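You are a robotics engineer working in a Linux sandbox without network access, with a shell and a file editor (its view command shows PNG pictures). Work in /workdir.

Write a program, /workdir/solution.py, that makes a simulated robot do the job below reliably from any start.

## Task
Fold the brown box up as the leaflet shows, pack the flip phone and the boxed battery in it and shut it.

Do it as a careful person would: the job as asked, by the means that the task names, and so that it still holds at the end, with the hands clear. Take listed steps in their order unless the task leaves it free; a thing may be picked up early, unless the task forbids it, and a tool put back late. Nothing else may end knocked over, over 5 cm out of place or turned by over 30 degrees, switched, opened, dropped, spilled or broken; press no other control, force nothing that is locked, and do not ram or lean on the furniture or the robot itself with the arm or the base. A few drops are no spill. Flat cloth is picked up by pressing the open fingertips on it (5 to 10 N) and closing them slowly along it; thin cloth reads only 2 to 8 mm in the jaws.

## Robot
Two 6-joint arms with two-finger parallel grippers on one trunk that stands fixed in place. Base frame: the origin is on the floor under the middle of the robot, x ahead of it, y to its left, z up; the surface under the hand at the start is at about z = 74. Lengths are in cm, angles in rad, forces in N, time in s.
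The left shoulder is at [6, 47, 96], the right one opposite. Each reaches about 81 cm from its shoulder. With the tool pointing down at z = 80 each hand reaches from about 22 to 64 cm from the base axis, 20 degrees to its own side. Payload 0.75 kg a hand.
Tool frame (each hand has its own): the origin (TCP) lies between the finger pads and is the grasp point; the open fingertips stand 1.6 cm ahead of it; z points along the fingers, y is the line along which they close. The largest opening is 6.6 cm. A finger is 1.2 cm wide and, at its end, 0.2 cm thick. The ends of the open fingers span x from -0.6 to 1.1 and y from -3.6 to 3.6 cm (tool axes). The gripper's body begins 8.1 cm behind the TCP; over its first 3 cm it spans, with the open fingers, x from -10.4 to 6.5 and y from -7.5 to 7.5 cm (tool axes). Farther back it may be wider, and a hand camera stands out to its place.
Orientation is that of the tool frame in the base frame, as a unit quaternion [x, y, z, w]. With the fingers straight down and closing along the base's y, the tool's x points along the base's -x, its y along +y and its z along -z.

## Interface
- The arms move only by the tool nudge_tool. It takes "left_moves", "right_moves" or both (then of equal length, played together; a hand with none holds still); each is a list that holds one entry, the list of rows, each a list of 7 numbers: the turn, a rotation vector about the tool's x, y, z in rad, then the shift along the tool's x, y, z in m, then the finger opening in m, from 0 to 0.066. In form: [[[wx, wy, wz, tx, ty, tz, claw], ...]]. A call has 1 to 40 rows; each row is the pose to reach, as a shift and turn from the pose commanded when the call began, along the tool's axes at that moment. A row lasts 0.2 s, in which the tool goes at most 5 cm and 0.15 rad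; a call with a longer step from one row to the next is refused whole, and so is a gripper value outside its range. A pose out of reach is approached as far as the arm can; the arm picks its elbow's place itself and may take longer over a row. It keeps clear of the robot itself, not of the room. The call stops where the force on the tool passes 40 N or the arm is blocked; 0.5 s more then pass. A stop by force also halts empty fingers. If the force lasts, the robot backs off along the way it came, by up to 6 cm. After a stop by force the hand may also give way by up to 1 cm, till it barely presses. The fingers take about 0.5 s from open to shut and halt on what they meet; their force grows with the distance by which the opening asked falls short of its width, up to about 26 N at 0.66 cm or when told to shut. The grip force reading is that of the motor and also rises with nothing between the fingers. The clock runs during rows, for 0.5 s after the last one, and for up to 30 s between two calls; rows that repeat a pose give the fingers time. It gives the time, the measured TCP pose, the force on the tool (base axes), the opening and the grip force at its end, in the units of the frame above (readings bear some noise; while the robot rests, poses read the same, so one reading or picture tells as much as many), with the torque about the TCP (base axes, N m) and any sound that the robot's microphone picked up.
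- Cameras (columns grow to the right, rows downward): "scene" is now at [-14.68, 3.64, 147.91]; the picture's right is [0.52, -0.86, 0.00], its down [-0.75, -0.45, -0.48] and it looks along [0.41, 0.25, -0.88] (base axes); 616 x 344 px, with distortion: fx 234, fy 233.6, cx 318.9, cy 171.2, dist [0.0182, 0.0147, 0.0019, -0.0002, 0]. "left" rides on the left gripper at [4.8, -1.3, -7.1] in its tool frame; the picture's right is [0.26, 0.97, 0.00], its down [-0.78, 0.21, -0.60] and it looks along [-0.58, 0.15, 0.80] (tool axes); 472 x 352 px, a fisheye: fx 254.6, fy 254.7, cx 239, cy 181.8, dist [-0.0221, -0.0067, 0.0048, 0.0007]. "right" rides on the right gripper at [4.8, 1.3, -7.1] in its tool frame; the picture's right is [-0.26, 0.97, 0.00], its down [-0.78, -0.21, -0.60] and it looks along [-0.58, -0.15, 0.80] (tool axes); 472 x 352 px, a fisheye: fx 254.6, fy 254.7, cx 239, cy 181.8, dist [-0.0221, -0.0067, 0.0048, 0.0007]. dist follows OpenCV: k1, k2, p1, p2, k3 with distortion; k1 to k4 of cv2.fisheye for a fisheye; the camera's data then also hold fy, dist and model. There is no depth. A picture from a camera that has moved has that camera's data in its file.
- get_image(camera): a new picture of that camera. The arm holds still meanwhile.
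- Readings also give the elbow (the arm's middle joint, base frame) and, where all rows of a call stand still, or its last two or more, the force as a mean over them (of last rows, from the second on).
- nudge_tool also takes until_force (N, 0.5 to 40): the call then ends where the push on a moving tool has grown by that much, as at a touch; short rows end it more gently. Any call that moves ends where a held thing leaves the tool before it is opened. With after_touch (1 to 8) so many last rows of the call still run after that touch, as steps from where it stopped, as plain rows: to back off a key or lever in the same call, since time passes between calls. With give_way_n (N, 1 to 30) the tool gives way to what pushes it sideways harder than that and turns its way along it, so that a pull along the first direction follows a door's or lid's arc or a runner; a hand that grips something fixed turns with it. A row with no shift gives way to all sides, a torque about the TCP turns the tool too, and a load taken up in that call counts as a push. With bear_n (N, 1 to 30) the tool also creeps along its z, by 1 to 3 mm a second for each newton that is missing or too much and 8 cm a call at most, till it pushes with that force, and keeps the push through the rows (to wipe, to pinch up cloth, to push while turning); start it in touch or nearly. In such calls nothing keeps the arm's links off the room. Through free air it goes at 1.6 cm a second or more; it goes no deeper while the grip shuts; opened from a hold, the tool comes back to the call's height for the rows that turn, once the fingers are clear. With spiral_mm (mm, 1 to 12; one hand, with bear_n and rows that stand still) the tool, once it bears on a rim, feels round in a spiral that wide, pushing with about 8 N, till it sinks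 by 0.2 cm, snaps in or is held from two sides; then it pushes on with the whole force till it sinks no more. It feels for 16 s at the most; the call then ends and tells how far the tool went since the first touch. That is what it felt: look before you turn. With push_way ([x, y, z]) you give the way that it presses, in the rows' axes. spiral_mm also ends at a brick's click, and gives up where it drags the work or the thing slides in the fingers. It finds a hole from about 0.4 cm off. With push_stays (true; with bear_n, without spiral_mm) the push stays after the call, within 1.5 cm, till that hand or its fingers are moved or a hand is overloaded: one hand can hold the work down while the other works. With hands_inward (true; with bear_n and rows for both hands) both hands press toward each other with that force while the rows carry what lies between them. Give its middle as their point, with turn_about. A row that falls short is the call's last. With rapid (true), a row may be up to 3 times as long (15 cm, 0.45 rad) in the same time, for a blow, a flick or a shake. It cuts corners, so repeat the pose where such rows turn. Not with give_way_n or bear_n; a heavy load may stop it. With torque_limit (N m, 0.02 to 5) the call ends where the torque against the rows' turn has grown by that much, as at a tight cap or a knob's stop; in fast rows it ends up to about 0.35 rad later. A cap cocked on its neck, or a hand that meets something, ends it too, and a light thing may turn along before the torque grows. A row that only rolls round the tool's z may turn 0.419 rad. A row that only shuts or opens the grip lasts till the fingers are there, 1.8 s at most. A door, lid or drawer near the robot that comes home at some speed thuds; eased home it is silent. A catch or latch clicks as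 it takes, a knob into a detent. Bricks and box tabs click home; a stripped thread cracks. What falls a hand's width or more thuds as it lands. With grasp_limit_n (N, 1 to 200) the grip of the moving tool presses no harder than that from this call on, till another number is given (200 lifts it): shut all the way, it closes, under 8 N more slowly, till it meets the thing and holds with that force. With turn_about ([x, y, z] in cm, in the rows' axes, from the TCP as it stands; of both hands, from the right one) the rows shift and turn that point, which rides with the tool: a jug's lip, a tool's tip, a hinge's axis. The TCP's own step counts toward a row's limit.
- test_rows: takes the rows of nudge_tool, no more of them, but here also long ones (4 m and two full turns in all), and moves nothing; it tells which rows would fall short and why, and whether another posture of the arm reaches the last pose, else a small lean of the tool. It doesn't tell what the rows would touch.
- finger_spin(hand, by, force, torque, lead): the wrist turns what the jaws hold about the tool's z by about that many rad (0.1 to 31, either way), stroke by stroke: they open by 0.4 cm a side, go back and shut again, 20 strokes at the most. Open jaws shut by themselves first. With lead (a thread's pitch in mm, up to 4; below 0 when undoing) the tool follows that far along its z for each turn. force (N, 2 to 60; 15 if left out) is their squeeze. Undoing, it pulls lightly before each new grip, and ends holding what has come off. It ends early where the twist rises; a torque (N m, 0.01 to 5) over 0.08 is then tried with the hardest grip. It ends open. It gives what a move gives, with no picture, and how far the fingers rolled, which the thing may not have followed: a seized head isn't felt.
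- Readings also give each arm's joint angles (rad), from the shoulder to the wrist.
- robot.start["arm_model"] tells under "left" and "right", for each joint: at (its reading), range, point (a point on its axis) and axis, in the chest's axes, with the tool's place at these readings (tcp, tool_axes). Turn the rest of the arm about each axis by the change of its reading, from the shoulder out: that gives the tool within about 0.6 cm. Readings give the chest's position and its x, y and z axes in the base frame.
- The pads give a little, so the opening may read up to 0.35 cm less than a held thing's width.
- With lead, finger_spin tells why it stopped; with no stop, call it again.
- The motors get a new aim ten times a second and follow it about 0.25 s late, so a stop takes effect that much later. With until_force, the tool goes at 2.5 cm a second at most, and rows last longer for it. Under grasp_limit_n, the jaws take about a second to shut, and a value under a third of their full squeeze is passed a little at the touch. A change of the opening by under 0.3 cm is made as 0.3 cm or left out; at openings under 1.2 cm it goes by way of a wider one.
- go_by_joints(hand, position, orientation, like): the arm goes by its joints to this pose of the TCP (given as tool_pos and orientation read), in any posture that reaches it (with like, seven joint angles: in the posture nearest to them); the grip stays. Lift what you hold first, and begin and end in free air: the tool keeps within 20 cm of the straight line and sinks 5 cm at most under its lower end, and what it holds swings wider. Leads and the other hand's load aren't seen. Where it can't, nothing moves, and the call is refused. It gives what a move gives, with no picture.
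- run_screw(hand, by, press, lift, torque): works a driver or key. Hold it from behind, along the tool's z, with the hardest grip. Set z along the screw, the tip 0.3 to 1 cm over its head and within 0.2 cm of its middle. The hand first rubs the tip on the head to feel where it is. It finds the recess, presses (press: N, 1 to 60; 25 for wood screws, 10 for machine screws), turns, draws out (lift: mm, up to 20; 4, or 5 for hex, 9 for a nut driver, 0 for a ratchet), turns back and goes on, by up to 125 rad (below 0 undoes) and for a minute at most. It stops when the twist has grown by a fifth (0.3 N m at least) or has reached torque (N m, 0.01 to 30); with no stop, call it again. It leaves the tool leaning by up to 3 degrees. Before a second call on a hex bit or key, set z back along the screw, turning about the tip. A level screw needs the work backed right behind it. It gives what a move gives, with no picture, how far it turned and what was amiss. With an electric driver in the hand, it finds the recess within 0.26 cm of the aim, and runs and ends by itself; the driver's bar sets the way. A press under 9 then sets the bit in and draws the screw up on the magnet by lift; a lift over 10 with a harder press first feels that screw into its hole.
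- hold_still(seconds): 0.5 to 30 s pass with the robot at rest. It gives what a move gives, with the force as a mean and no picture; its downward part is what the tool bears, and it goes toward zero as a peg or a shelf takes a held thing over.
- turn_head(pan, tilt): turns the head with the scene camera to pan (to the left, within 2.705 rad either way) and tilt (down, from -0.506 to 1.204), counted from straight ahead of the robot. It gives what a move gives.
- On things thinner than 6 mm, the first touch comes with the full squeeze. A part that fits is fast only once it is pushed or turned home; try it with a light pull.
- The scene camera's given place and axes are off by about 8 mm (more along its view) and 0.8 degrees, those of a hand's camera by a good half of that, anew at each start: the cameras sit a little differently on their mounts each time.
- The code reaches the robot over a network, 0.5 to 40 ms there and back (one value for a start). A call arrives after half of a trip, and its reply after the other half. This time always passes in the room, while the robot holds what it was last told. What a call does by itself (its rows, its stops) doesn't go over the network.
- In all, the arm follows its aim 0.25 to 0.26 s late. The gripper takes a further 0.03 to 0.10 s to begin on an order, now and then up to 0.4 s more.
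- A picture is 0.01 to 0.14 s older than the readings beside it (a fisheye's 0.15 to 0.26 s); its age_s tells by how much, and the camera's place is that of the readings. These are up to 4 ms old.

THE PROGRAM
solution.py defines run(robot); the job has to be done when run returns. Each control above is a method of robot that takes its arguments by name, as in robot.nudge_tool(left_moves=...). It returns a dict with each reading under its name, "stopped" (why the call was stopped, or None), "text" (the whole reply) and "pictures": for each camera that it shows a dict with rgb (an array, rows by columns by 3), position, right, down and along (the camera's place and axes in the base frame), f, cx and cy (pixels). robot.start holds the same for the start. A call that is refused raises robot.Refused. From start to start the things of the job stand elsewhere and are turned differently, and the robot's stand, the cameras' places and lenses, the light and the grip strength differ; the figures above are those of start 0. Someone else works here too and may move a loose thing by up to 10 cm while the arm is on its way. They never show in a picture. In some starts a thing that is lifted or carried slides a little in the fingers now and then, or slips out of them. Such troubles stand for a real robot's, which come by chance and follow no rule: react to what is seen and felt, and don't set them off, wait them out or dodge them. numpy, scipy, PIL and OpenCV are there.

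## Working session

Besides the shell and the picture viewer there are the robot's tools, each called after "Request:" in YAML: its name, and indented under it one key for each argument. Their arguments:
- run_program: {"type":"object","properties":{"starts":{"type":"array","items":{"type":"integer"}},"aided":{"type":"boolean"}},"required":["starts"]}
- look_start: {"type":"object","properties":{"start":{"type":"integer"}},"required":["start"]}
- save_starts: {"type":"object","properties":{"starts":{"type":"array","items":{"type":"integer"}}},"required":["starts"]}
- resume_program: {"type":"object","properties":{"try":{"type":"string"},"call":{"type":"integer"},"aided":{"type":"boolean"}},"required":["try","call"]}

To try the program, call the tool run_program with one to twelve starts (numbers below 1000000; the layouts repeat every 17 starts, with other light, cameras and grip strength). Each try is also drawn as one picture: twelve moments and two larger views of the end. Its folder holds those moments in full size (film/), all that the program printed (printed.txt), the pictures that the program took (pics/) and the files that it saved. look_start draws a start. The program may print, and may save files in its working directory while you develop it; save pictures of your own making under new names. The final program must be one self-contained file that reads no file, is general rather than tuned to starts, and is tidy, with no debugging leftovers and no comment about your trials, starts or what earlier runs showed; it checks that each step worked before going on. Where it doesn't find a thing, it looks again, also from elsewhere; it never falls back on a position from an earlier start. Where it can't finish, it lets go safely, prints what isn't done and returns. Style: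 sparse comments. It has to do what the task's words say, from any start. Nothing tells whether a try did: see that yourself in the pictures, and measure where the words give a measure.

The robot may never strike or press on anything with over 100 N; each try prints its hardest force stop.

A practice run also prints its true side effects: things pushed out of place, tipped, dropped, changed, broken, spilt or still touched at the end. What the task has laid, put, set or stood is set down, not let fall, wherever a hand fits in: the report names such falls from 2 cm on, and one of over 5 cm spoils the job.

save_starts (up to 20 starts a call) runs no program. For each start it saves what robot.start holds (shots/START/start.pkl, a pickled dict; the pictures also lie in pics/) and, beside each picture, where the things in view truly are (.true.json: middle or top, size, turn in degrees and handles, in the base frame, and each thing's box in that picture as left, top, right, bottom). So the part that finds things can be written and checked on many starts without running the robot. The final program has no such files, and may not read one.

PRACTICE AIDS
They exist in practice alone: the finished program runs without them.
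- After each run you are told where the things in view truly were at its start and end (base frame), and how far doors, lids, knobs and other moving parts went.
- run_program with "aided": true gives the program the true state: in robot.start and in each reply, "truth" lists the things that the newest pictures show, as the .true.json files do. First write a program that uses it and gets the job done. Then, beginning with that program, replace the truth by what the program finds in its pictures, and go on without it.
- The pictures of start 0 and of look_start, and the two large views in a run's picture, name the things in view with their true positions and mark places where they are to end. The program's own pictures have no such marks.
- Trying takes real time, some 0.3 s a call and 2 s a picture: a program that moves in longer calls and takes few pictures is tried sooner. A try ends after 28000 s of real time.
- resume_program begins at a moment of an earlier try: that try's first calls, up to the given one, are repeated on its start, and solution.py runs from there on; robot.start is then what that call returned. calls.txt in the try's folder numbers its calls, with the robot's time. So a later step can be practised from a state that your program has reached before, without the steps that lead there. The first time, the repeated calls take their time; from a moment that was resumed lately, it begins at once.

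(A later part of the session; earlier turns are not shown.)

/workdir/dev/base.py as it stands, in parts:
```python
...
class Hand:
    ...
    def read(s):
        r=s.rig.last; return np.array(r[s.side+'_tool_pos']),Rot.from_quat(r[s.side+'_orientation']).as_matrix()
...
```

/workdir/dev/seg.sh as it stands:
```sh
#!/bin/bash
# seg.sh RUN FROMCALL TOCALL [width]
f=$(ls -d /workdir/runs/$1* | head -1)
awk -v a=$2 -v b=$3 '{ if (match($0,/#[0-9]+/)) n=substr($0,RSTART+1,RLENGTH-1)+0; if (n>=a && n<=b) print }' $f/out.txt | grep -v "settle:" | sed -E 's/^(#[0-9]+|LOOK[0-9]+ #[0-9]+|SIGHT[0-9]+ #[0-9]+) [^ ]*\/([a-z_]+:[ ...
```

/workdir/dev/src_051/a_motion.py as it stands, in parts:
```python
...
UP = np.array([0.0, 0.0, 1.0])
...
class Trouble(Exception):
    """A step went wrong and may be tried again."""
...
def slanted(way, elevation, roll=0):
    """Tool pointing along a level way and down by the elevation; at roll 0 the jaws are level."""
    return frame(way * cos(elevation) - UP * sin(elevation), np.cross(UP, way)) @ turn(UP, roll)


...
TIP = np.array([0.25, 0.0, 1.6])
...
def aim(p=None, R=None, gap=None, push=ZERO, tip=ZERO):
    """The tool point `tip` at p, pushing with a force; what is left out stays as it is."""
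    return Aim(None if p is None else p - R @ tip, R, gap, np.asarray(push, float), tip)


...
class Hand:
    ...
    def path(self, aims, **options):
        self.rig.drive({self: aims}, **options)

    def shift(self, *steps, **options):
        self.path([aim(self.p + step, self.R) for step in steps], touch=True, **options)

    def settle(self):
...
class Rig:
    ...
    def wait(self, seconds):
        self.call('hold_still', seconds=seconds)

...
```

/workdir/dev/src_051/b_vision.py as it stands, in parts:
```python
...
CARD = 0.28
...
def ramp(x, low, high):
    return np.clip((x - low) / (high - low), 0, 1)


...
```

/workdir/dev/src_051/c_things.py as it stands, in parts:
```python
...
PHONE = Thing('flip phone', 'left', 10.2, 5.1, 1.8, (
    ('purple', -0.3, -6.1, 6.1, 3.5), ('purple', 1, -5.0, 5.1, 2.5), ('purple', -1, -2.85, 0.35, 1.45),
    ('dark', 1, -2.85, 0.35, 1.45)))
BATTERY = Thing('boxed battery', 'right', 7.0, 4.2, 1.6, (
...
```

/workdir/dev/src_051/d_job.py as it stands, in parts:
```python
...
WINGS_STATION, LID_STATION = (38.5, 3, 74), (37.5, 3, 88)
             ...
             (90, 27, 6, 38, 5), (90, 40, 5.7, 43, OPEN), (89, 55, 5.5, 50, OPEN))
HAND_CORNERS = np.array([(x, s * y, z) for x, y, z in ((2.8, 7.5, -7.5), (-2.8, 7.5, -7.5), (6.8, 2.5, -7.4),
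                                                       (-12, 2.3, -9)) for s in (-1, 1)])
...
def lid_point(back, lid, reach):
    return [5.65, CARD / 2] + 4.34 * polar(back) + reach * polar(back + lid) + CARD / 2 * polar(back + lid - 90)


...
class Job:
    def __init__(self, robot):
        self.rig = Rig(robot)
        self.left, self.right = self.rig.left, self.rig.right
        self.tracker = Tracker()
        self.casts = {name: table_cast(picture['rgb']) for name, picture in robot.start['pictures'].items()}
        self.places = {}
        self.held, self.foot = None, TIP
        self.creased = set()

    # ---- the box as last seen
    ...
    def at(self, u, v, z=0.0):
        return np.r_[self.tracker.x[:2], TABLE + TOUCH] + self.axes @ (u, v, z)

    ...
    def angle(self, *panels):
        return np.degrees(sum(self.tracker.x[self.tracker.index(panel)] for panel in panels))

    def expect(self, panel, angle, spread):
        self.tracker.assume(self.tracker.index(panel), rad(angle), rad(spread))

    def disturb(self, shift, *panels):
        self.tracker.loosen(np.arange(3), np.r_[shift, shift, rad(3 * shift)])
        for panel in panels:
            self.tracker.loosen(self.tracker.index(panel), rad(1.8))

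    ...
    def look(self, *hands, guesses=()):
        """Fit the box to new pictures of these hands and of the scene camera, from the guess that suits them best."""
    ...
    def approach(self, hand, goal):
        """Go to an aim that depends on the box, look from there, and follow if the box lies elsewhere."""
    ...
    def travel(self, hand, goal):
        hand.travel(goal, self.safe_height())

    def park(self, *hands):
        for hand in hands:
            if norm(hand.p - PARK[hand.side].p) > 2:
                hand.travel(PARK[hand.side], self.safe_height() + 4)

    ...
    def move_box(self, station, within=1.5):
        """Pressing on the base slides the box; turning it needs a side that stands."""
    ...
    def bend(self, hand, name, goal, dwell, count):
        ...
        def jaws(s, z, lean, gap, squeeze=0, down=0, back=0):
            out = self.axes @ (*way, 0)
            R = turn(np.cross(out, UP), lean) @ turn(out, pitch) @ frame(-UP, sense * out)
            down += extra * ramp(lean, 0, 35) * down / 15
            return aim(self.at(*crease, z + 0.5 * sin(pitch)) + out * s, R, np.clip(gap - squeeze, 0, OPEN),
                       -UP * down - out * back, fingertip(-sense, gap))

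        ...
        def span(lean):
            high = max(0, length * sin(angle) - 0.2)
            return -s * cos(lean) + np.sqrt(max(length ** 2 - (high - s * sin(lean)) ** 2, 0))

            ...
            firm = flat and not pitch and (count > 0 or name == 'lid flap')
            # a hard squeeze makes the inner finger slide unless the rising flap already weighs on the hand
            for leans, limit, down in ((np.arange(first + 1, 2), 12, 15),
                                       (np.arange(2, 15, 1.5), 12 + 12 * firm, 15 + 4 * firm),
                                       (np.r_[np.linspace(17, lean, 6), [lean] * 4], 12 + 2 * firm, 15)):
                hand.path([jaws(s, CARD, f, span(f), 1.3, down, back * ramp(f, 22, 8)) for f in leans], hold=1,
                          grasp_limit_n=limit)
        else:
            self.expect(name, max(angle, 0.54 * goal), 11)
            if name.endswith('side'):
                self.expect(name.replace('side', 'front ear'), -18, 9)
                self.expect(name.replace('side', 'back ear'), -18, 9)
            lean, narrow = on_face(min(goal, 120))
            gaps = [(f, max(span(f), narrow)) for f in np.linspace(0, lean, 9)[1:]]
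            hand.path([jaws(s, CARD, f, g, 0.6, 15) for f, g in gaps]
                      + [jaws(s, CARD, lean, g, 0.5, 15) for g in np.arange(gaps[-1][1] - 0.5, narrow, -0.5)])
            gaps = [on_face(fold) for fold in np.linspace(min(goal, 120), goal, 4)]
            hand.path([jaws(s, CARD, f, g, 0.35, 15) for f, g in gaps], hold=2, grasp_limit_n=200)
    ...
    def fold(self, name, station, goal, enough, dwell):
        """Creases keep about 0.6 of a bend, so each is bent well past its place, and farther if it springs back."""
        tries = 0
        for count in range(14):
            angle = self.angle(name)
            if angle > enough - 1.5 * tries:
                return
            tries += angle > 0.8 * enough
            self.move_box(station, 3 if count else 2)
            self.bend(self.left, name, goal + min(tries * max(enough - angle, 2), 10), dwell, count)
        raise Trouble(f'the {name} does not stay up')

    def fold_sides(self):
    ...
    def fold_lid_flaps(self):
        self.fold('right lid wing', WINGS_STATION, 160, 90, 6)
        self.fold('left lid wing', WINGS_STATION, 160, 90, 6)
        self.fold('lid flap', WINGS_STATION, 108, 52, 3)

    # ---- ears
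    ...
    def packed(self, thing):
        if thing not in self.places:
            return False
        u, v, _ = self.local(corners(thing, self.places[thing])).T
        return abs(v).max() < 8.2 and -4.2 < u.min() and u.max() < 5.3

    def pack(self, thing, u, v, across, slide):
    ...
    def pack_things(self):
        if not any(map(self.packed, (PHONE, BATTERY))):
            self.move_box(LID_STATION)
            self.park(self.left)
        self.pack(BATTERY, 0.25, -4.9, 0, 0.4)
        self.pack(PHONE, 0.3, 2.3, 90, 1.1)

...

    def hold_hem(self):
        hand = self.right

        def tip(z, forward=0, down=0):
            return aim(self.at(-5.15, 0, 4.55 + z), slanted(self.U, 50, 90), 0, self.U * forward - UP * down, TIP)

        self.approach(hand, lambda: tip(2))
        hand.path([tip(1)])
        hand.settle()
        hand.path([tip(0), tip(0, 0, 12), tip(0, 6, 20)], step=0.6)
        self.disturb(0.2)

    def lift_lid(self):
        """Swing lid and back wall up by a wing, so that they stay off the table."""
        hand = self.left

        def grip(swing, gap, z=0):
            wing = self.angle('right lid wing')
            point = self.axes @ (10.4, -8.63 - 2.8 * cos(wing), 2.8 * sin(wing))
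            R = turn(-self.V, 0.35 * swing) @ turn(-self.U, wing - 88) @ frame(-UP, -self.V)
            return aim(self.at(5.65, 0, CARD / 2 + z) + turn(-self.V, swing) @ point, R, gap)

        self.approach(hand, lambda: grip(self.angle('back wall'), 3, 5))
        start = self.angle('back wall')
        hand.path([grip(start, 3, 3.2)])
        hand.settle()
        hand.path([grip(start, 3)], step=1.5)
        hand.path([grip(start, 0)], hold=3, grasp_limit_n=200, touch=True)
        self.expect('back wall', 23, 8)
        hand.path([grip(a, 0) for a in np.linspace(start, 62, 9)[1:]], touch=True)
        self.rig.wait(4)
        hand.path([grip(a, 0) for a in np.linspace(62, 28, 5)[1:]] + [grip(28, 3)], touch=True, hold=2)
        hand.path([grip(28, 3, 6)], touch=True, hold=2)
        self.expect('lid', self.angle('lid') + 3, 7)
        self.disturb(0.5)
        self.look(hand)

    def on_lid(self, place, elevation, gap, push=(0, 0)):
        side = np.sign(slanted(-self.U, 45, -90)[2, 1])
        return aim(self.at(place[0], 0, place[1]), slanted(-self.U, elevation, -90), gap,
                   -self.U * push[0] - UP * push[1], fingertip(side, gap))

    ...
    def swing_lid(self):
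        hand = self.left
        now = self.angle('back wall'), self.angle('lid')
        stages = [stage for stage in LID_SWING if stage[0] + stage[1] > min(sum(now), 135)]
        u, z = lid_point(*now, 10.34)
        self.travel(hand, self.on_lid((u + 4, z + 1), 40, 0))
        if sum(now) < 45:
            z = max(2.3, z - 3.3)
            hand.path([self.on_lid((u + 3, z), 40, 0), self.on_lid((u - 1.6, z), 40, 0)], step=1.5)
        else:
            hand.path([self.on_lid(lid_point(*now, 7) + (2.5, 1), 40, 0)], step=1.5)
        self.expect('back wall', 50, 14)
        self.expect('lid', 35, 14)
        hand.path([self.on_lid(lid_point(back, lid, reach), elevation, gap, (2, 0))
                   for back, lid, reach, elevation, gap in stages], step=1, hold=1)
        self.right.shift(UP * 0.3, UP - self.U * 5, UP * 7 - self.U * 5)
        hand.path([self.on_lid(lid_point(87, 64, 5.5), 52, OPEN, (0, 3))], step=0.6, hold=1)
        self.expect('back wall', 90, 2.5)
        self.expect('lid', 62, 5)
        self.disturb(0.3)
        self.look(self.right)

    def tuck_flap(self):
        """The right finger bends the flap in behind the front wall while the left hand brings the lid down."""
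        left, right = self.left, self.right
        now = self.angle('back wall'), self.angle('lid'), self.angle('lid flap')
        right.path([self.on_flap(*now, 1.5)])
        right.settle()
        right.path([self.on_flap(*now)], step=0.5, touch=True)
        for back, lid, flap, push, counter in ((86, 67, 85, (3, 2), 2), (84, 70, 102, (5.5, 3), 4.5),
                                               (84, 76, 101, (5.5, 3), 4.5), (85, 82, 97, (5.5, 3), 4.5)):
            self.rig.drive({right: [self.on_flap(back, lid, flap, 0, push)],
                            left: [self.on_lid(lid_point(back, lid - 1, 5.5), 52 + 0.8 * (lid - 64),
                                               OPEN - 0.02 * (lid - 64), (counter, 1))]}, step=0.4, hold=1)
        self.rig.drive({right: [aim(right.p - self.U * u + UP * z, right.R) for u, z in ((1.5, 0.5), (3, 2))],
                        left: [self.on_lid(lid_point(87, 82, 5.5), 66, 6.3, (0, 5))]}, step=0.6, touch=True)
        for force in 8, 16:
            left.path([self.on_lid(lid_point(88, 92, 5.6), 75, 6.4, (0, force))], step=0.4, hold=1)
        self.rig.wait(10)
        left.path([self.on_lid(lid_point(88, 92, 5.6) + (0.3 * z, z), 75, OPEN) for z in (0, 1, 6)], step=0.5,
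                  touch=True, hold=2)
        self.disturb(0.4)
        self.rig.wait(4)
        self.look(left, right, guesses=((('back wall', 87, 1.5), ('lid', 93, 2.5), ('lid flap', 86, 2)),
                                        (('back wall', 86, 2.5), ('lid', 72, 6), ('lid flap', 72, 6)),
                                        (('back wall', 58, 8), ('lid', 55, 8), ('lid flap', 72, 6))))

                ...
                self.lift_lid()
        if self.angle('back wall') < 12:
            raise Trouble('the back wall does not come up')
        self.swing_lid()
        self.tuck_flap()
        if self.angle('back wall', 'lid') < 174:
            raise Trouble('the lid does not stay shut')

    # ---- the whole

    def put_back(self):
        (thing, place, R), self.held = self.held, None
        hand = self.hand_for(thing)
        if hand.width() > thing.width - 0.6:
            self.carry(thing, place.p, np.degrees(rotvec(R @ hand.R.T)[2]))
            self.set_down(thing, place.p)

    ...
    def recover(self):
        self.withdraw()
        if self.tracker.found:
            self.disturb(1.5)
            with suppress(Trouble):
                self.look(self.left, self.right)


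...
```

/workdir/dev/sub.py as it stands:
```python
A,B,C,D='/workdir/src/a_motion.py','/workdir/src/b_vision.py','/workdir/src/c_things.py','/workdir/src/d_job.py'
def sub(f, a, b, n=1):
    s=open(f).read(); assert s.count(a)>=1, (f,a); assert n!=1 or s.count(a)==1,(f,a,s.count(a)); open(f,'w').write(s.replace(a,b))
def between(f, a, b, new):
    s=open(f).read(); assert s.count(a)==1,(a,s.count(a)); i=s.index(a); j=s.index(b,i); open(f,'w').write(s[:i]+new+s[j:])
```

View /tmp/a.png

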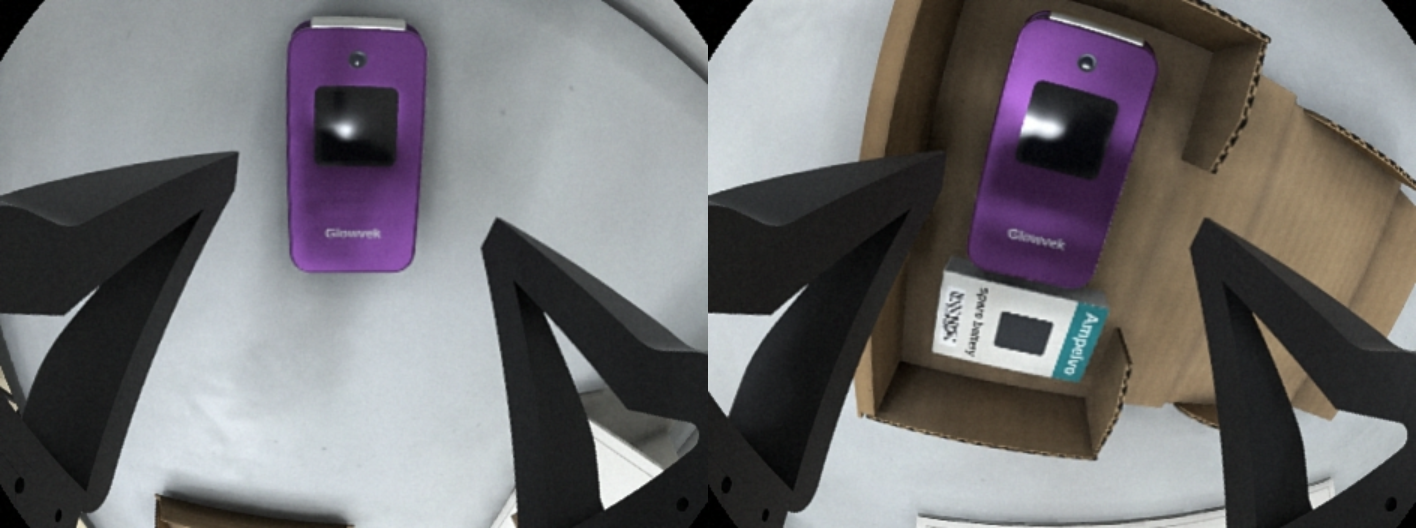

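```bash
cd /workdir && for s in 18 19 20 25; do echo "== $s"; grep -E "pack:16|set_down:158[01]|carry:1559" runs/051_start$s/out.txt | grep "^#" | tail -9 | sed -E 's/^(#[0-9]+) [^ ]*\/([a-z_]+:[0-9]+) /\1 \2 /; s/\[ +/[/g; s/ +/ /g; s/\. / /g; s/\.\]/]/g' | cut -c1-120; done; bash dev/seg.sh 051_start21 528 652 | grep -E "bend:11(5[0-9]|6[0-9])|LOOK.*bend" | cut -c1-130 | head -70; grep -n "for leans, limit" solution.py
```

```text
== 18
#667 pack:1620 l [0.6 3.7 0.8] e [0.3 0.3 -0.2] g5.02 F [0 -2 2] 
#668 settle:228 l [0.6 3.3 2.8] e [0.2 0.1 -0.3] g5.02 F [-6 9 2] 
#669 settle:228 l [0.2 3.2 3.1] e [-0.1 0 -0 ] g5.02 F [-6 9 2] 
#670 set_down:1580 l [-0 2.3 0.3] e [-0.3 0 0.3] g5.02 F [-7 8 7] 
#671 set_down:1581 l [0 2.2 0.1] e [-0.3 -0.1 0 ] g5.93 F [-0 -2 -0] 
#672 set_down:1583 l [0.4 2.1 8.2] e [0.1 -0 -0.5] g5.93 F [-0 -0 -5] 
#673 set_down:1584 l [0.4 2.1 8.3] e [0.1 -0 -0.4] g6.60 F [1 -3 -4] 
#677 travel:236 l [0.4 2 11.4] e [0.1 -0 -0.5] g6.60 F [0 -1 -5] 
#678 travel:248 l [37.4 2.9 23.4] e [-0 0 0.5] g6.60 F [6 -3 1] 
== 19
#728 pack:1620 l [0.3 3.3 1.3] e [0 -0.1 0.3] g5.02 F [0 -2 1] 
#729 settle:228 l [0.5 3.1 2.9] e [0.2 -0 -0.3] g5.02 F [-6 10 2] 
#730 settle:228 l [0.4 3.1 2.8] e [0.1 0 -0.3] g5.02 F [7 -8 -6] 
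#731 set_down:1580 l [0.2 2.3 0.1] e [-0.1 0 0.1] g5.02 F [-7 10 4] 
#732 set_down:1581 l [0.2 2.2 0.1] e [-0.1 -0.1 -0 ] g5.92 F [-4 6 -0] 
#733 set_down:1583 l [0.2 1.9 8.2] e [-0.1 -0.1 -0.5] g5.92 F [-0 1 -4] 
#734 set_down:1584 l [0.2 1.9 8.4] e [-0.1 -0.1 -0.3] g6.60 F [2 -4 -3] 
#738 travel:236 l [0.4 2.1 11.5] e [0.1 0.1 -0.4] g6.60 F [-1 0 -4] 
#739 travel:248 l [37 3.3 23.3] e [-0.2 0.1 0.4] g6.60 F [6 -3 1] 
== 20
#691 pack:1620 l [0.3 3.3 5.4] e [-0 -0.1 0.1] g5.02 F [-3 6 -0] 
#692 pack:1620 l [0.4 3.4 1.3] e [0.1 0 0.3] g5.02 F [-3 3 2] 
#693 settle:228 l [0.2 3.4 3 ] e [-0.1 0 0 ] g5.02 F [-1 2 2] 
#694 set_down:1580 l [-0.2 2 0.4] e [-0.5 -0.3 0.4] g5.02 F [-1 0 2] 
#695 set_down:1581 l [0 2.1 0.3] e [-0.3 -0.2 0.2] g5.92 F [1 -4 -1] 
#696 set_down:1583 l [0.3 2.3 8.1] e [0 0.1 -0.5] g5.92 F [0 -1 -4] 
#697 set_down:1584 l [0.3 2.3 8.3] e [0 0.1 -0.4] g6.61 F [1 -2 -4] 
#701 travel:236 l [0.4 2.3 11.6] e [0 0.1 -0.3] g6.61 F [-0 -2 -4] 
#702 travel:248 l [37.1 3.1 22.9] e [-0.3 0.4 0.1] g6.61 F [6 -2 1] 
== 25
#768 pack:1620 l [0.4 3.4 1.7] e [0.1 -0 0.7] g5.05 F [-1 2 9] 
#769 settle:228 l [0.2 2.7 2.8] e [-0.1 -0.2 -0.2] g5.05 F [-7 10 7] 
#770 settle:228 l [0.3 2.7 2.6] e [-0 -0.1 -0.4] g5.02 F [7 -10 -0] 
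#771 set_down:1580 l [-0.2 2.3 0.2] e [-0.5 -0 0.2] g5.02 F [1 -2 6] 
#772 set_down:1581 l [0.3 2.2 0 ] e [-0 -0.1 -0.1] g5.92 F [3 -4 -2] 
#773 set_down:1583 l [0.5 1.9 7.7] e [0.2 0.2 -0.9] g5.92 F [0 -1 -4] 
#774 set_down:1584 l [0.5 1.9 7.8] e [0.2 0.2 -0.8] g6.60 F [-1 2 0] 
#778 travel:236 l [0.7 1.9 11.1] e [0.2 0.2 -0.7] g6.60 F [-0 -0 -4] 
#779 travel:248 l [37.5 3.7 22.7] e [0.1 0.3 -0.1] g6.60 F [7 -2 0] 
LOOK76 #528 bend:1222 ok [1 1] dpose [0.7 -0.5 -0.7] llW=97(-0.7)
LOOK78 #542 bend:1222 ok [0.92 0.99] dpose [0.6 -0.5 -0.8] lf=0(+0.5)
LOOK82 #568 bend:1222 ok [0.91 0.99] dpose [0.6 -0.5 -0.4] lf=0(+0.3)
LOOK83 #579 bend:1222 ok [0.99 0.99] dpose [0.6 -0.5 -0.1] lf=3(-0.0)
LOOK87 #604 bend:1222 ok [1 0.99] dpose [0.7 -0.4 -0 ] lf=8(+1.1)
LOOK88 #614 bend:1222 ok [1 0.99] dpose [0.7 -0.4 -0 ] lf=10(+1.4)
LOOK92 #641 bend:1222 ok [0.99 0.98] dpose [0.7 -0.5 -0.5] lf=34(+0.8)
LOOK93 #652 bend:1222 ok [1 0.99] dpose [0.7 -0.4 -0.5] lf=71(-0.2)
1200:            for leans, limit, down in ((np.arange(first + 1, 2), 12, 15),
```

```bash
cd /workdir && for s in 21 25 19; do echo == $s; a=$(grep "MARK fold_lf.0" runs/051_start$s/out.txt | cut -d' ' -f3); b=$(grep "MARK pack_things.0" runs/051_start$s/out.txt | cut -d' ' -f3); bash dev/seg.sh 051_start$s $a $b | grep -E "bend:(1192|1203)|LOOK.*bend" | sed -E 's/ (rfe|lfe|lbe|rbe|rs|ls|llW|rlW|wt|iw|fw)=[-0-9]+//g; s/ok \[.*\] dpose \[[^]]*\]//' | cut -c1-110 | head -26; done
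```

```text
== 21
LOOK76 #528 bend:1222 (-0.7)
#536 bend:1192 l [18 -0.1 0.3] e [0.2 -0.1 0.1] g5.57 F [-0 14 19] box[39.6 2.6 73 ]
#537 bend:1203 l [16 0.4 0.2] e [-2.3 0.4 -0.1] g4.90 F [0 7 12] lf=3 box[38.7 0.4 74 ]
#538 bend:1203 l [15.7 0.5 0.1] e [-2.5 0.5 -0.2] g4.19 F [-1 4 16] lf=0 box[38.8 0.2 75 ]
#539 bend:1203 l [16 0.6 -0 ] e [-2.2 0.6 -0.3] g3.87 F [-4 0 14] box[38.7 0.4 75 ]
LOOK78 #542 bend:1222  lf=0(+0.5)
#562 bend:1192 l [17.5 -0.1 0.3] e [-0.3 -0.1 -0 ] g5.60 F [-2 16 20] box[37.9 2.9 76 ]
#563 bend:1203 l [15.8 0.1 0.2] e [-2 0.1 -0.1] g5.06 F [-2 8 14] lf=3 box[37.3 1.1 76 ]
#564 bend:1203 l [15.4 0.2 0.1] e [-2.3 0.2 -0.2] g4.58 F [0 3 15] lf=0 box[37.5 0.9 77 ]
#565 bend:1203 l [15.7 0.3 -0.1] e [-2 0.3 -0.4] g3.97 F [-2 1 12] box[37.5 1.2 77 ]
LOOK82 #568 bend:1222  lf=0(+0.3)
#573 bend:1192 l [18 0.1 0.3] e [0.2 0.1 0.1] g5.54 F [-4 16 21] box[37.5 0.6 77 ]
#574 bend:1203 l [16.3 0.5 0.2] e [-1.9 0.5 -0.1] g4.77 F [2 7 14] lf=3 box[36.7 -1.3 77 ]
#575 bend:1203 l [16.2 0.6 0.1] e [-2 0.6 -0.2] g4.54 F [-1 5 17] lf=18 box[36.9 -1.6 78 ]
#576 bend:1203 l [16.2 0.6 -0.1] e [-2 0.6 -0.4] g3.78 F [-2 -1 12] lf=3 box[37 -1.4 78 ]
LOOK83 #579 bend:1222  lf=3(-0.0)
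#598 bend:1192 l [17.9 0.1 0.3] e [0.1 0.1 0.1] g5.47 F [-2 14 19] box[37.9 3 76 ]
#599 bend:1203 l [16.5 0.2 0.2] e [-1.6 0.2 -0 ] g4.93 F [-3 10 16] lf=7 box[37.4 1.4 76 ]
#600 bend:1203 l [16.4 0.2 0.2] e [-1.8 0.2 -0.1] g4.74 F [-1 6 17] lf=23 box[37.6 1.2 76 ]
#601 bend:1203 l [16.8 0.3 -0 ] e [-1.4 0.3 -0.3] g3.97 F [-1 2 14] lf=8
LOOK87 #604 bend:1222  lf=8(+1.1)
#608 bend:1192 l [17.7 -0.1 0.3] e [-0.1 -0.1 -0 ] g5.60 F [-3 16 21] lf=6 box[37.9 0.5 78 ]
#609 bend:1203 l [16.1 0.1 0.3] e [-1.8 0.1 -0 ] g5.18 F [0 8 13] lf=10 box[37.3 -1.1 78 ]
#610 bend:1203 l [16 0.2 0.1] e [-1.9 0.2 -0.2] g4.80 F [-1 6 17] lf=27 box[37.5 -1.4 78 ]
#611 bend:1203 l [16.5 0.2 -0.1] e [-1.4 0.2 -0.3] g3.87 F [-3 3 16] lf=10
LOOK88 #614 bend:1222  lf=10(+1.4)
== 25
LOOK83 #583 bend:1222 (-1.0)
#604 bend:1192 l [17.9 -0.3 0.2] e [0.2 -0.3 -0 ] g5.67 F [-1 16 18] box[38.1 3.7 76 ]
#605 bend:1203 l [16.2 0.3 0.2] e [-1.9 0.3 -0.1] g4.87 F [2 7 14] lf=4 box[37.1 1.7 77 ]
#606 bend:1203 l [16 0.3 0.1] e [-2.1 0.3 -0.2] g4.80 F [-1 4 17] lf=19 box[37.3 1.4 77 ]
#607 bend:1203 l [16.2 0.4 -0.1] e [-1.9 0.4 -0.4] g3.81 F [-3 -0 14] lf=5
LOOK87 #610 bend:1222  lf=5(-0.1)
#615 bend:1192 l [17.1 0.2 0.2] e [-0.7 0.2 -0.1] g5.58 F [-1 13 15] box[37.5 0.3 79 ]
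#616 bend:1203 l [15.6 0.5 0.2] e [-1.8 0.5 -0.1] g5.21 F [-2 9 13] lf=8 box[37 -1.1 79 ]
#617 bend:1203 l [15.4 0.5 0 ] e [-1.9 0.5 -0.3] g4.96 F [-2 5 18] lf=6
#618 bend:1203 l [15.6 0.6 -0.1] e [-1.7 0.6 -0.4] g4.28 F [-3 2 15] 
LOOK88 #621 bend:1222  lf=6(+1.0)
#641 bend:1192 l [18.2 -0 0.3] e [0.5 -0 0 ] g5.61 F [-4 18 22] 
#642 bend:1203 l [16.5 0.3 0.2] e [-2 0.3 -0.1] g4.43 F [1 8 14] lf=8 box[37.1 1.6 75 ]
#643 bend:1203 l [16.3 0.3 0.1] e [-2.2 0.3 -0.2] g4.34 F [0 4 16] lf=24 box[37.3 1.3 76 ]
#644 bend:1203 l [16.7 0.4 -0.1] e [-1.8 0.4 -0.4] g3.66 F [-3 1 16] lf=10
LOOK92 #647 bend:1222  lf=10(+0.9)
#652 bend:1192 l [17.9 -0 0.2] e [0.1 -0 -0.1] g6.04 F [-3 2 18] 
#653 bend:1203 l [17.9 0 0.2] e [0 0 -0.1] g6.01 F [-4 3 18] lf=14
#654 bend:1203 l [18.5 -0.2 0.1] e [0.6 -0.2 -0.2] g4.80 F [-1 7 15] lf=32
#655 bend:1203 l [19.2 -0.3 -0.1] e [1.3 -0.3 -0.4] g3.63 F [-3 14 21] lf=56 box[37.6 0.8 77 ]
LOOK93 #658 bend:1222  lf=26(+1.7)
#679 bend:1192 l [17.7 0.2 0.2] e [0.2 0.2 -0.1] g5.77 F [-5 1 21] 
LOOK97 #685 bend:1222  lf=61(+0.1)
== 19
LOOK78 #584 bend:1222 (-0.8)
#590 bend:1192 l [17.9 0.1 0.2] e [0.2 0.1 -0 ] g5.58 F [-1 17 22] box[39.5 2.7 73 ]
#591 bend:1203 l [16.1 0.2 0.2] e [-2 0.2 -0.1] g4.68 F [-2 10 15] lf=3 box[38.6 0.6 73 ]
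#592 bend:1203 l [15.9 0.3 0.1] e [-2.3 0.3 -0.2] g4.62 F [-2 6 19] lf=18 box[38.7 0.3 74 ]
#593 bend:1203 l [15.9 0.4 -0.1] e [-2.2 0.4 -0.4] g3.81 F [-1 -0 16] lf=3
LOOK80 #596 bend:1222  lf=3(+0.1)
#601 bend:1192 l [17.1 0.3 0.2] e [-0.7 0.3 -0.1] g5.55 F [-1 13 15] box[38.8 -1 76 ]
#602 bend:1203 l [14.8 0.8 0.1] e [-2.6 0.8 -0.1] g5.15 F [-2 9 11] lf=6 box[37.6 -2.9 75 ]
#603 bend:1203 l [14.9 0.8 0 ] e [-2.5 0.8 -0.2] g5.08 F [-3 6 17] 
#604 bend:1203 l [15 0.9 -0.1] e [-2.3 0.9 -0.4] g4.40 F [-5 4 15] box[37.6 -2.7 75 ]
LOOK81 #607 bend:1222  lf=5(+0.2)
#626 bend:1192 l [18.1 0 0.3] e [0.4 0 0 ] g5.55 F [-4 18 25] 
#627 bend:1203 l [16.3 0.4 0.2] e [-2 0.4 -0.1] g4.84 F [-2 9 16] box[36.9 0.7 74 ]
#628 bend:1203 l [16.2 0.4 0.1] e [-2.2 0.4 -0.2] g4.46 F [-2 6 19] lf=24 box[37.1 0.3 74 ]
#629 bend:1203 l [16.6 0.5 -0 ] e [-1.8 0.5 -0.3] g3.81 F [-3 4 16] lf=39
LOOK85 #632 bend:1222  lf=15(+0.9)
#637 bend:1192 l [18 0 0.2] e [0.3 0 -0.1] g5.74 F [-2 1 16] box[37.1 0.1 74 ]
#638 bend:1203 l [18.3 0 0.2] e [0.1 0 -0.1] g5.58 F [-4 2 17] lf=18
#639 bend:1203 l [18.4 -0.1 0.2] e [0.2 -0.1 -0.1] g5.15 F [-4 6 18] lf=37
#640 bend:1203 l [18.6 -0.1 0.2] e [0.4 -0.1 -0.1] g4.12 F [2 6 22] lf=74
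LOOK86 #643 bend:1222  lf=37(+0.1)
#648 bend:1192 l [17.2 0.2 0.2] e [0.1 0.2 -0.1] g5.64 F [-3 2 19] 
LOOK87 #654 bend:1222  lf=66(-0.2)
```

```bash
cd /workdir && python3 - <<'EOF'
exec(open('dev/sub.py').read())
sub(C,"""    ('purple', -0.3, -6.1, 6.1, 3.5), ('purple', 1, -5.0, 5.1, 2.5), ('purple', -1, -2.85, 0.35, 1.45),
    ('dark', 1, -2.85, 0.35, 1.45)))""","""    ('purple', -0.3, -5.7, 6.4, 3.5), ('purple', 1, -4.6, 5.4, 2.5), ('purple', -1, -2.45, 0.75, 1.45),
    ('dark', 1, -2.45, 0.75, 1.45)))""")
between(D,"""            for leans, limit, down in ((np.arange(first + 1, 2), 12, 15),""","""        else:
            self.expect(name, max(angle, 0.54 * goal), 11)""",
"""            hand.path([jaws(s, CARD, f, span(f), 1.3, 15, back) for f in np.arange(first + 1, 2)], hold=1,
                      grasp_limit_n=12)
            hand.path([jaws(s, CARD, f, span(f), 1.3, 15 + 4 * firm, back * ramp(f - 10 * firm, 22, 8))
                       for f in np.r_[np.arange(2, 15, 1.5), np.linspace(17, lean, 6)]], hold=6,
                      grasp_limit_n=12 + 12 * firm)
""")
sub(D,"""            self.move_box(station, 3 if count else 2)
""","""            self.move_box(station, 3 if count else 2)
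            if name == 'lid flap' and not self.right.push.any():
                self.hold_hem()
""")
sub(D,"""        self.fold('right lid wing', WINGS_STATION, 160, 90, 6)
        self.fold('left lid wing', WINGS_STATION, 160, 90, 6)
        self.fold('lid flap', WINGS_STATION, 108, 52, 3)
""","""        self.fold('right lid wing', WINGS_STATION, 155, 90, 6)
        self.fold('left lid wing', WINGS_STATION, 155, 90, 6)
        self.fold('lid flap', WINGS_STATION, 108, 52, 3)
        self.park(self.right)
""")
between(D,"    def hold_hem(self):","    def lift_lid(self):",'''    def hold_hem(self):
        """Lay the back of a finger on the front wall, with its tip clear of the seams."""
        hand = self.right

        def tip(z, forward=0, down=0):
            return aim(self.at(-4.0, 0, 4.55 + z), slanted(self.U, 29, 90), 0, self.U * forward - UP * down, TIP)

        self.approach(hand, lambda: tip(2.5))
        hand.path([tip(1)])
        hand.settle()
        hand.path([tip(0), tip(0, 0, 12), tip(0, 3, 20)], step=0.6)
        self.disturb(0.2)

''')
sub(D,"self.right.shift(UP * 0.3, UP - self.U * 5, UP * 7 - self.U * 5)","self.right.shift(UP * 0.3, UP * 1.2, UP * 1.5 - self.U * 6)\n        self.right.path([aim(self.at(-11.2, 0, 12.5), slanted(self.U, 50, 90), 0, tip=TIP)])")
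between(D,"""        for force in 8, 16:
            left.path([self.on_lid(lid_point(88, 92, 5.6), 75""","    # ---- the whole",'''
    def press_lid(self):
        hand = self.left

        def tips(z, down=0):
            return self.on_lid(lid_point(88, 92, 5.6) + (0.3 * z, z), 75, 6.4, (0, down))

        if not hand.push.any():
            self.travel(hand, tips(4))
        for force in 8, 16:
            hand.path([tips(0, force)], step=0.4, hold=1)
        self.rig.wait(10)
        hand.path([tips(0), tips(1), tips(6)], step=0.5, touch=True, hold=2)
        self.disturb(0.4)
        self.rig.wait(4)
        self.look(hand, self.right, guesses=LID_STATES[:3])

    def shut(self):
        self.doubts = LID_STATES
        if self.angle('back wall', 'lid') < 152:
            self.hold_hem()
            for _ in range(3):
                if self.angle('back wall') < 17:
                    self.lift_lid()
            if self.angle('back wall') < 12:
                raise Trouble('the back wall does not come up')
            self.swing_lid()
            self.tuck_flap()
        self.press_lid()
        if self.angle('back wall', 'lid') < 174:
            raise Trouble('the lid does not stay shut')

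''')
sub(D,"HAND_CORNERS = ","""LID_STATES = [(('back wall', back, spread), ('lid', lid, spread), ('lid flap', flap, spread)) for back, lid, flap, spread
              in ((87, 93, 86, 2), (86, 75, 85, 5), (55, 52, 70, 8), (35, 18, 60, 8), (12, 0, 60, 8))]
HAND_CORNERS = """)
sub(D,"        self.creased = set()\n","        self.creased, self.doubts = set(), ()\n")
sub(D,"                self.look(self.left, self.right)\n","                self.look(self.left, self.right, guesses=self.doubts)\n")
sub(D,"abs(v).max() < 8.2","abs(v).max() < 7.95")
sub(D,"self.pack(PHONE, 0.3, 2.3, 90, 1.1)","self.pack(PHONE, 0.3, 2.1, 90, 1.2)")
EOF
sed -n '/def tuck_flap/,/def press_lid/p' src/d_job.py; timeout 500 python3 dev/mock.py 0 2>&1 | cut -c1-170 | grep -v "bend:" | tail; cat > dev/x_shut.py <<'EOF'

def spoil(s):
    s.doubts=LID_STATES; s.hold_hem(); s.lift_lid(); s.swing_lid()
    try: raise Trouble('forced')
    except Trouble: s.recover()
EOF
python3 dev/build.py fix=0 trouble=4 from=051_start21:fold_lf.0 plan="steps[5:7]+(('x',lambda: spoil(s)),)+steps[7:]" extra=dev/x_shut.py
```

```text
    def tuck_flap(self):
        """The right finger bends the flap in behind the front wall while the left hand brings the lid down."""
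        left, right = self.left, self.right
        now = self.angle('back wall'), self.angle('lid'), self.angle('lid flap')
        right.path([self.on_flap(*now, 1.5)])
        right.settle()
        right.path([self.on_flap(*now)], step=0.5, touch=True)
        for back, lid, flap, push, counter in ((86, 67, 85, (3, 2), 2), (84, 70, 102, (5.5, 3), 4.5),
                                               (84, 76, 101, (5.5, 3), 4.5), (85, 82, 97, (5.5, 3), 4.5)):
            self.rig.drive({right: [self.on_flap(back, lid, flap, 0, push)],
                            left: [self.on_lid(lid_point(back, lid - 1, 5.5), 52 + 0.8 * (lid - 64),
                                               OPEN - 0.02 * (lid - 64), (counter, 1))]}, step=0.4, hold=1)
        self.rig.drive({right: [aim(right.p - self.U * u + UP * z, right.R) for u, z in ((1.5, 0.5), (3, 2))],
                        left: [self.on_lid(lid_point(87, 82, 5.5), 66, 6.3, (0, 5))]}, step=0.6, touch=True)

    def press_lid(self):
start 0 [ 35.6  15.4 -18. ] (array([43.4, 42.3]), -143.0) (array([43.8, -9.8]), 120.0)
  call 130 ['left'] {'hands': 1.4} fold_ears:455/fold_ear:423
  call 177 ['right'] {'table': 1.8} fold_front:582/raise_front_wall:493
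  call 343 ['left'] {'card': 1.1} shut:887/swing_lid:837
  call 346 ['left'] {'card': 1.5} shut:887/swing_lid:841
  end calls 363 t 826 pics 174 cpu 11
051_start21 call 528
```

Request:
resume_program:
  try: "051_start21"
  call: 528
  aided: true

```text
start 21: the program ran to its end; ended at 1118 s after 208 calls; force stops 0; side effects: none; picture: runs/052_start21/film.png
truly, at the start (base frame, cm): brown box middle [37.0, 12.4, 74.1], turned -102.0 degrees; flip phone middle [55.0, 41.3, 74.9], turned -97.0 degrees; brown box inside top [37.2, 12.4, 74.3], turned -102.0 degrees; boxed battery middle [54.9, -14.8, 74.8], turned 162.0 degrees; brown box right front ear middle [26.9, 3.0, 74.1], turned to -0.0 degrees (shut 90.0, open 0.0); brown box left side middle [39.3, 23.5, 74.1], turned to 0.0 degrees (shut 90.0, open 0.0); brown box right side middle [34.7, 1.3, 74.1], turned to 0.0 degrees (shut 90.0, open 0.0); brown box left front ear middle [31.4, 25.1, 74.1], turned to -0.0 degrees (shut 90.0, open 0.0); brown box left back ear middle [46.9, 21.9, 74.1], turned to 0.0 degrees (shut 90.0, open 0.0); brown box right back ear middle [42.3, -0.2, 74.1], turned to 0.0 degrees (shut 90.0, open 0.0); brown box front wall middle [29.3, 14.0, 74.1], turned to -0.0 degrees (shut 90.0, open 0.0); brown box wall top middle [26.9, 14.5, 74.1], turned to -0.0 degrees (shut 90.0, open 0.0); brown box inner wall middle [24.5, 15.0, 74.1], turned to -0.0 degrees (shut 90.0, open 0.0); brown box left lid wing middle [54.1, 19.4, 74.1], turned to 0.0 degrees (shut 90.0, open 0.0); brown box back wall middle [44.7, 10.8, 74.1], turned to -0.0 degrees (shut 90.0, open 0.0); brown box right lid wing middle [50.0, -0.7, 74.1], turned to 0.0 degrees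 (shut 90.0, open 0.0)
truly, at the end (base frame, cm): brown box inside top [36.3, -1.3, 74.3], turned -4.0 degrees; red charging lead middle [34.0, -30.9, 74.2]; brown box wall top middle [35.9, -6.8, 78.4], turned to 94.2 degrees (shut 90.0, open 0.0); brown box front wall middle [35.8, -7.2, 76.3], turned to 89.3 degrees (shut 90.0, open 0.0); brown box left front ear middle [29.4, -6.3, 76.3], turned to 89.5 degrees (shut 90.0, open 0.0); brown box inner wall middle [35.9, -6.5, 76.3], turned to 84.8 degrees (shut 90.0, open 0.0); brown box lid flap middle [35.9, -6.0, 76.6], turned to 86.1 degrees (shut 90.0, open 0.0); red small plug middle [47.1, -27.7, 74.4], turned -90.0 degrees; brown box lid middle [36.3, -0.8, 78.4], turned to 93.4 degrees (shut 90.0, open 0.0); red large plug middle [47.1, -34.1, 74.4], turned -90.0 degrees; brown box left lid wing middle [27.8, -0.4, 76.9], turned to 96.8 degrees (shut 90.0, open 0.0); brown box left side middle [27.1, -0.8, 76.3], turned to 89.9 degrees (shut 90.0, open 0.0); yellow charging lead middle [34.0, -43.7, 74.2]; brown box right side middle [45.4, -2.2, 76.3], turned to 89.8 degrees (shut 90.0, open 0.0); yellow small plug middle [47.1, -40.5, 74.4], turned -90.0 degrees; brown box left back ear middle [30.0, 4.3, 76.3], turned to 89.3 degrees (shut 90.0, open 0.0)
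truly, parts that move: brown box right front ear turns from 90 (shut) to 0 (open) degrees: -0 at the start, -42.2 to 155.8 on the way, 89.5 at the end; brown box left side turns from 90 (shut) to 0 (open) degrees: 0 at the start, 0 to 154.3 on the way, 89.9 at the end; brown box right side turns from 90 (shut) to 0 (open) degrees: 0 at the start, 0 to 152.2 on the way, 89.8 at the end; brown box left front ear turns from 90 (shut) to 0 (open) degrees: -0 at the start, -58.5 to 153.6 on the way, 89.5 at the end; brown box left back ear turns from 90 (shut) to 0 (open) degrees: 0 at the start, -58.4 to 155.1 on the way, 89.3 at the end; brown box right back ear turns from 90 (shut) to 0 (open) degrees: 0 at the start, -42.7 to 158.3 on the way, 91.2 at the end; brown box front wall turns from 90 (shut) to 0 (open) degrees: -0 at the start, -0.2 to 90.7 on the way, 89.3 at the end; brown box wall top turns from 90 (shut) to 0 (open) degrees: -0 at the start, -0 to 98.5 on the way, 94.2 at the end
```

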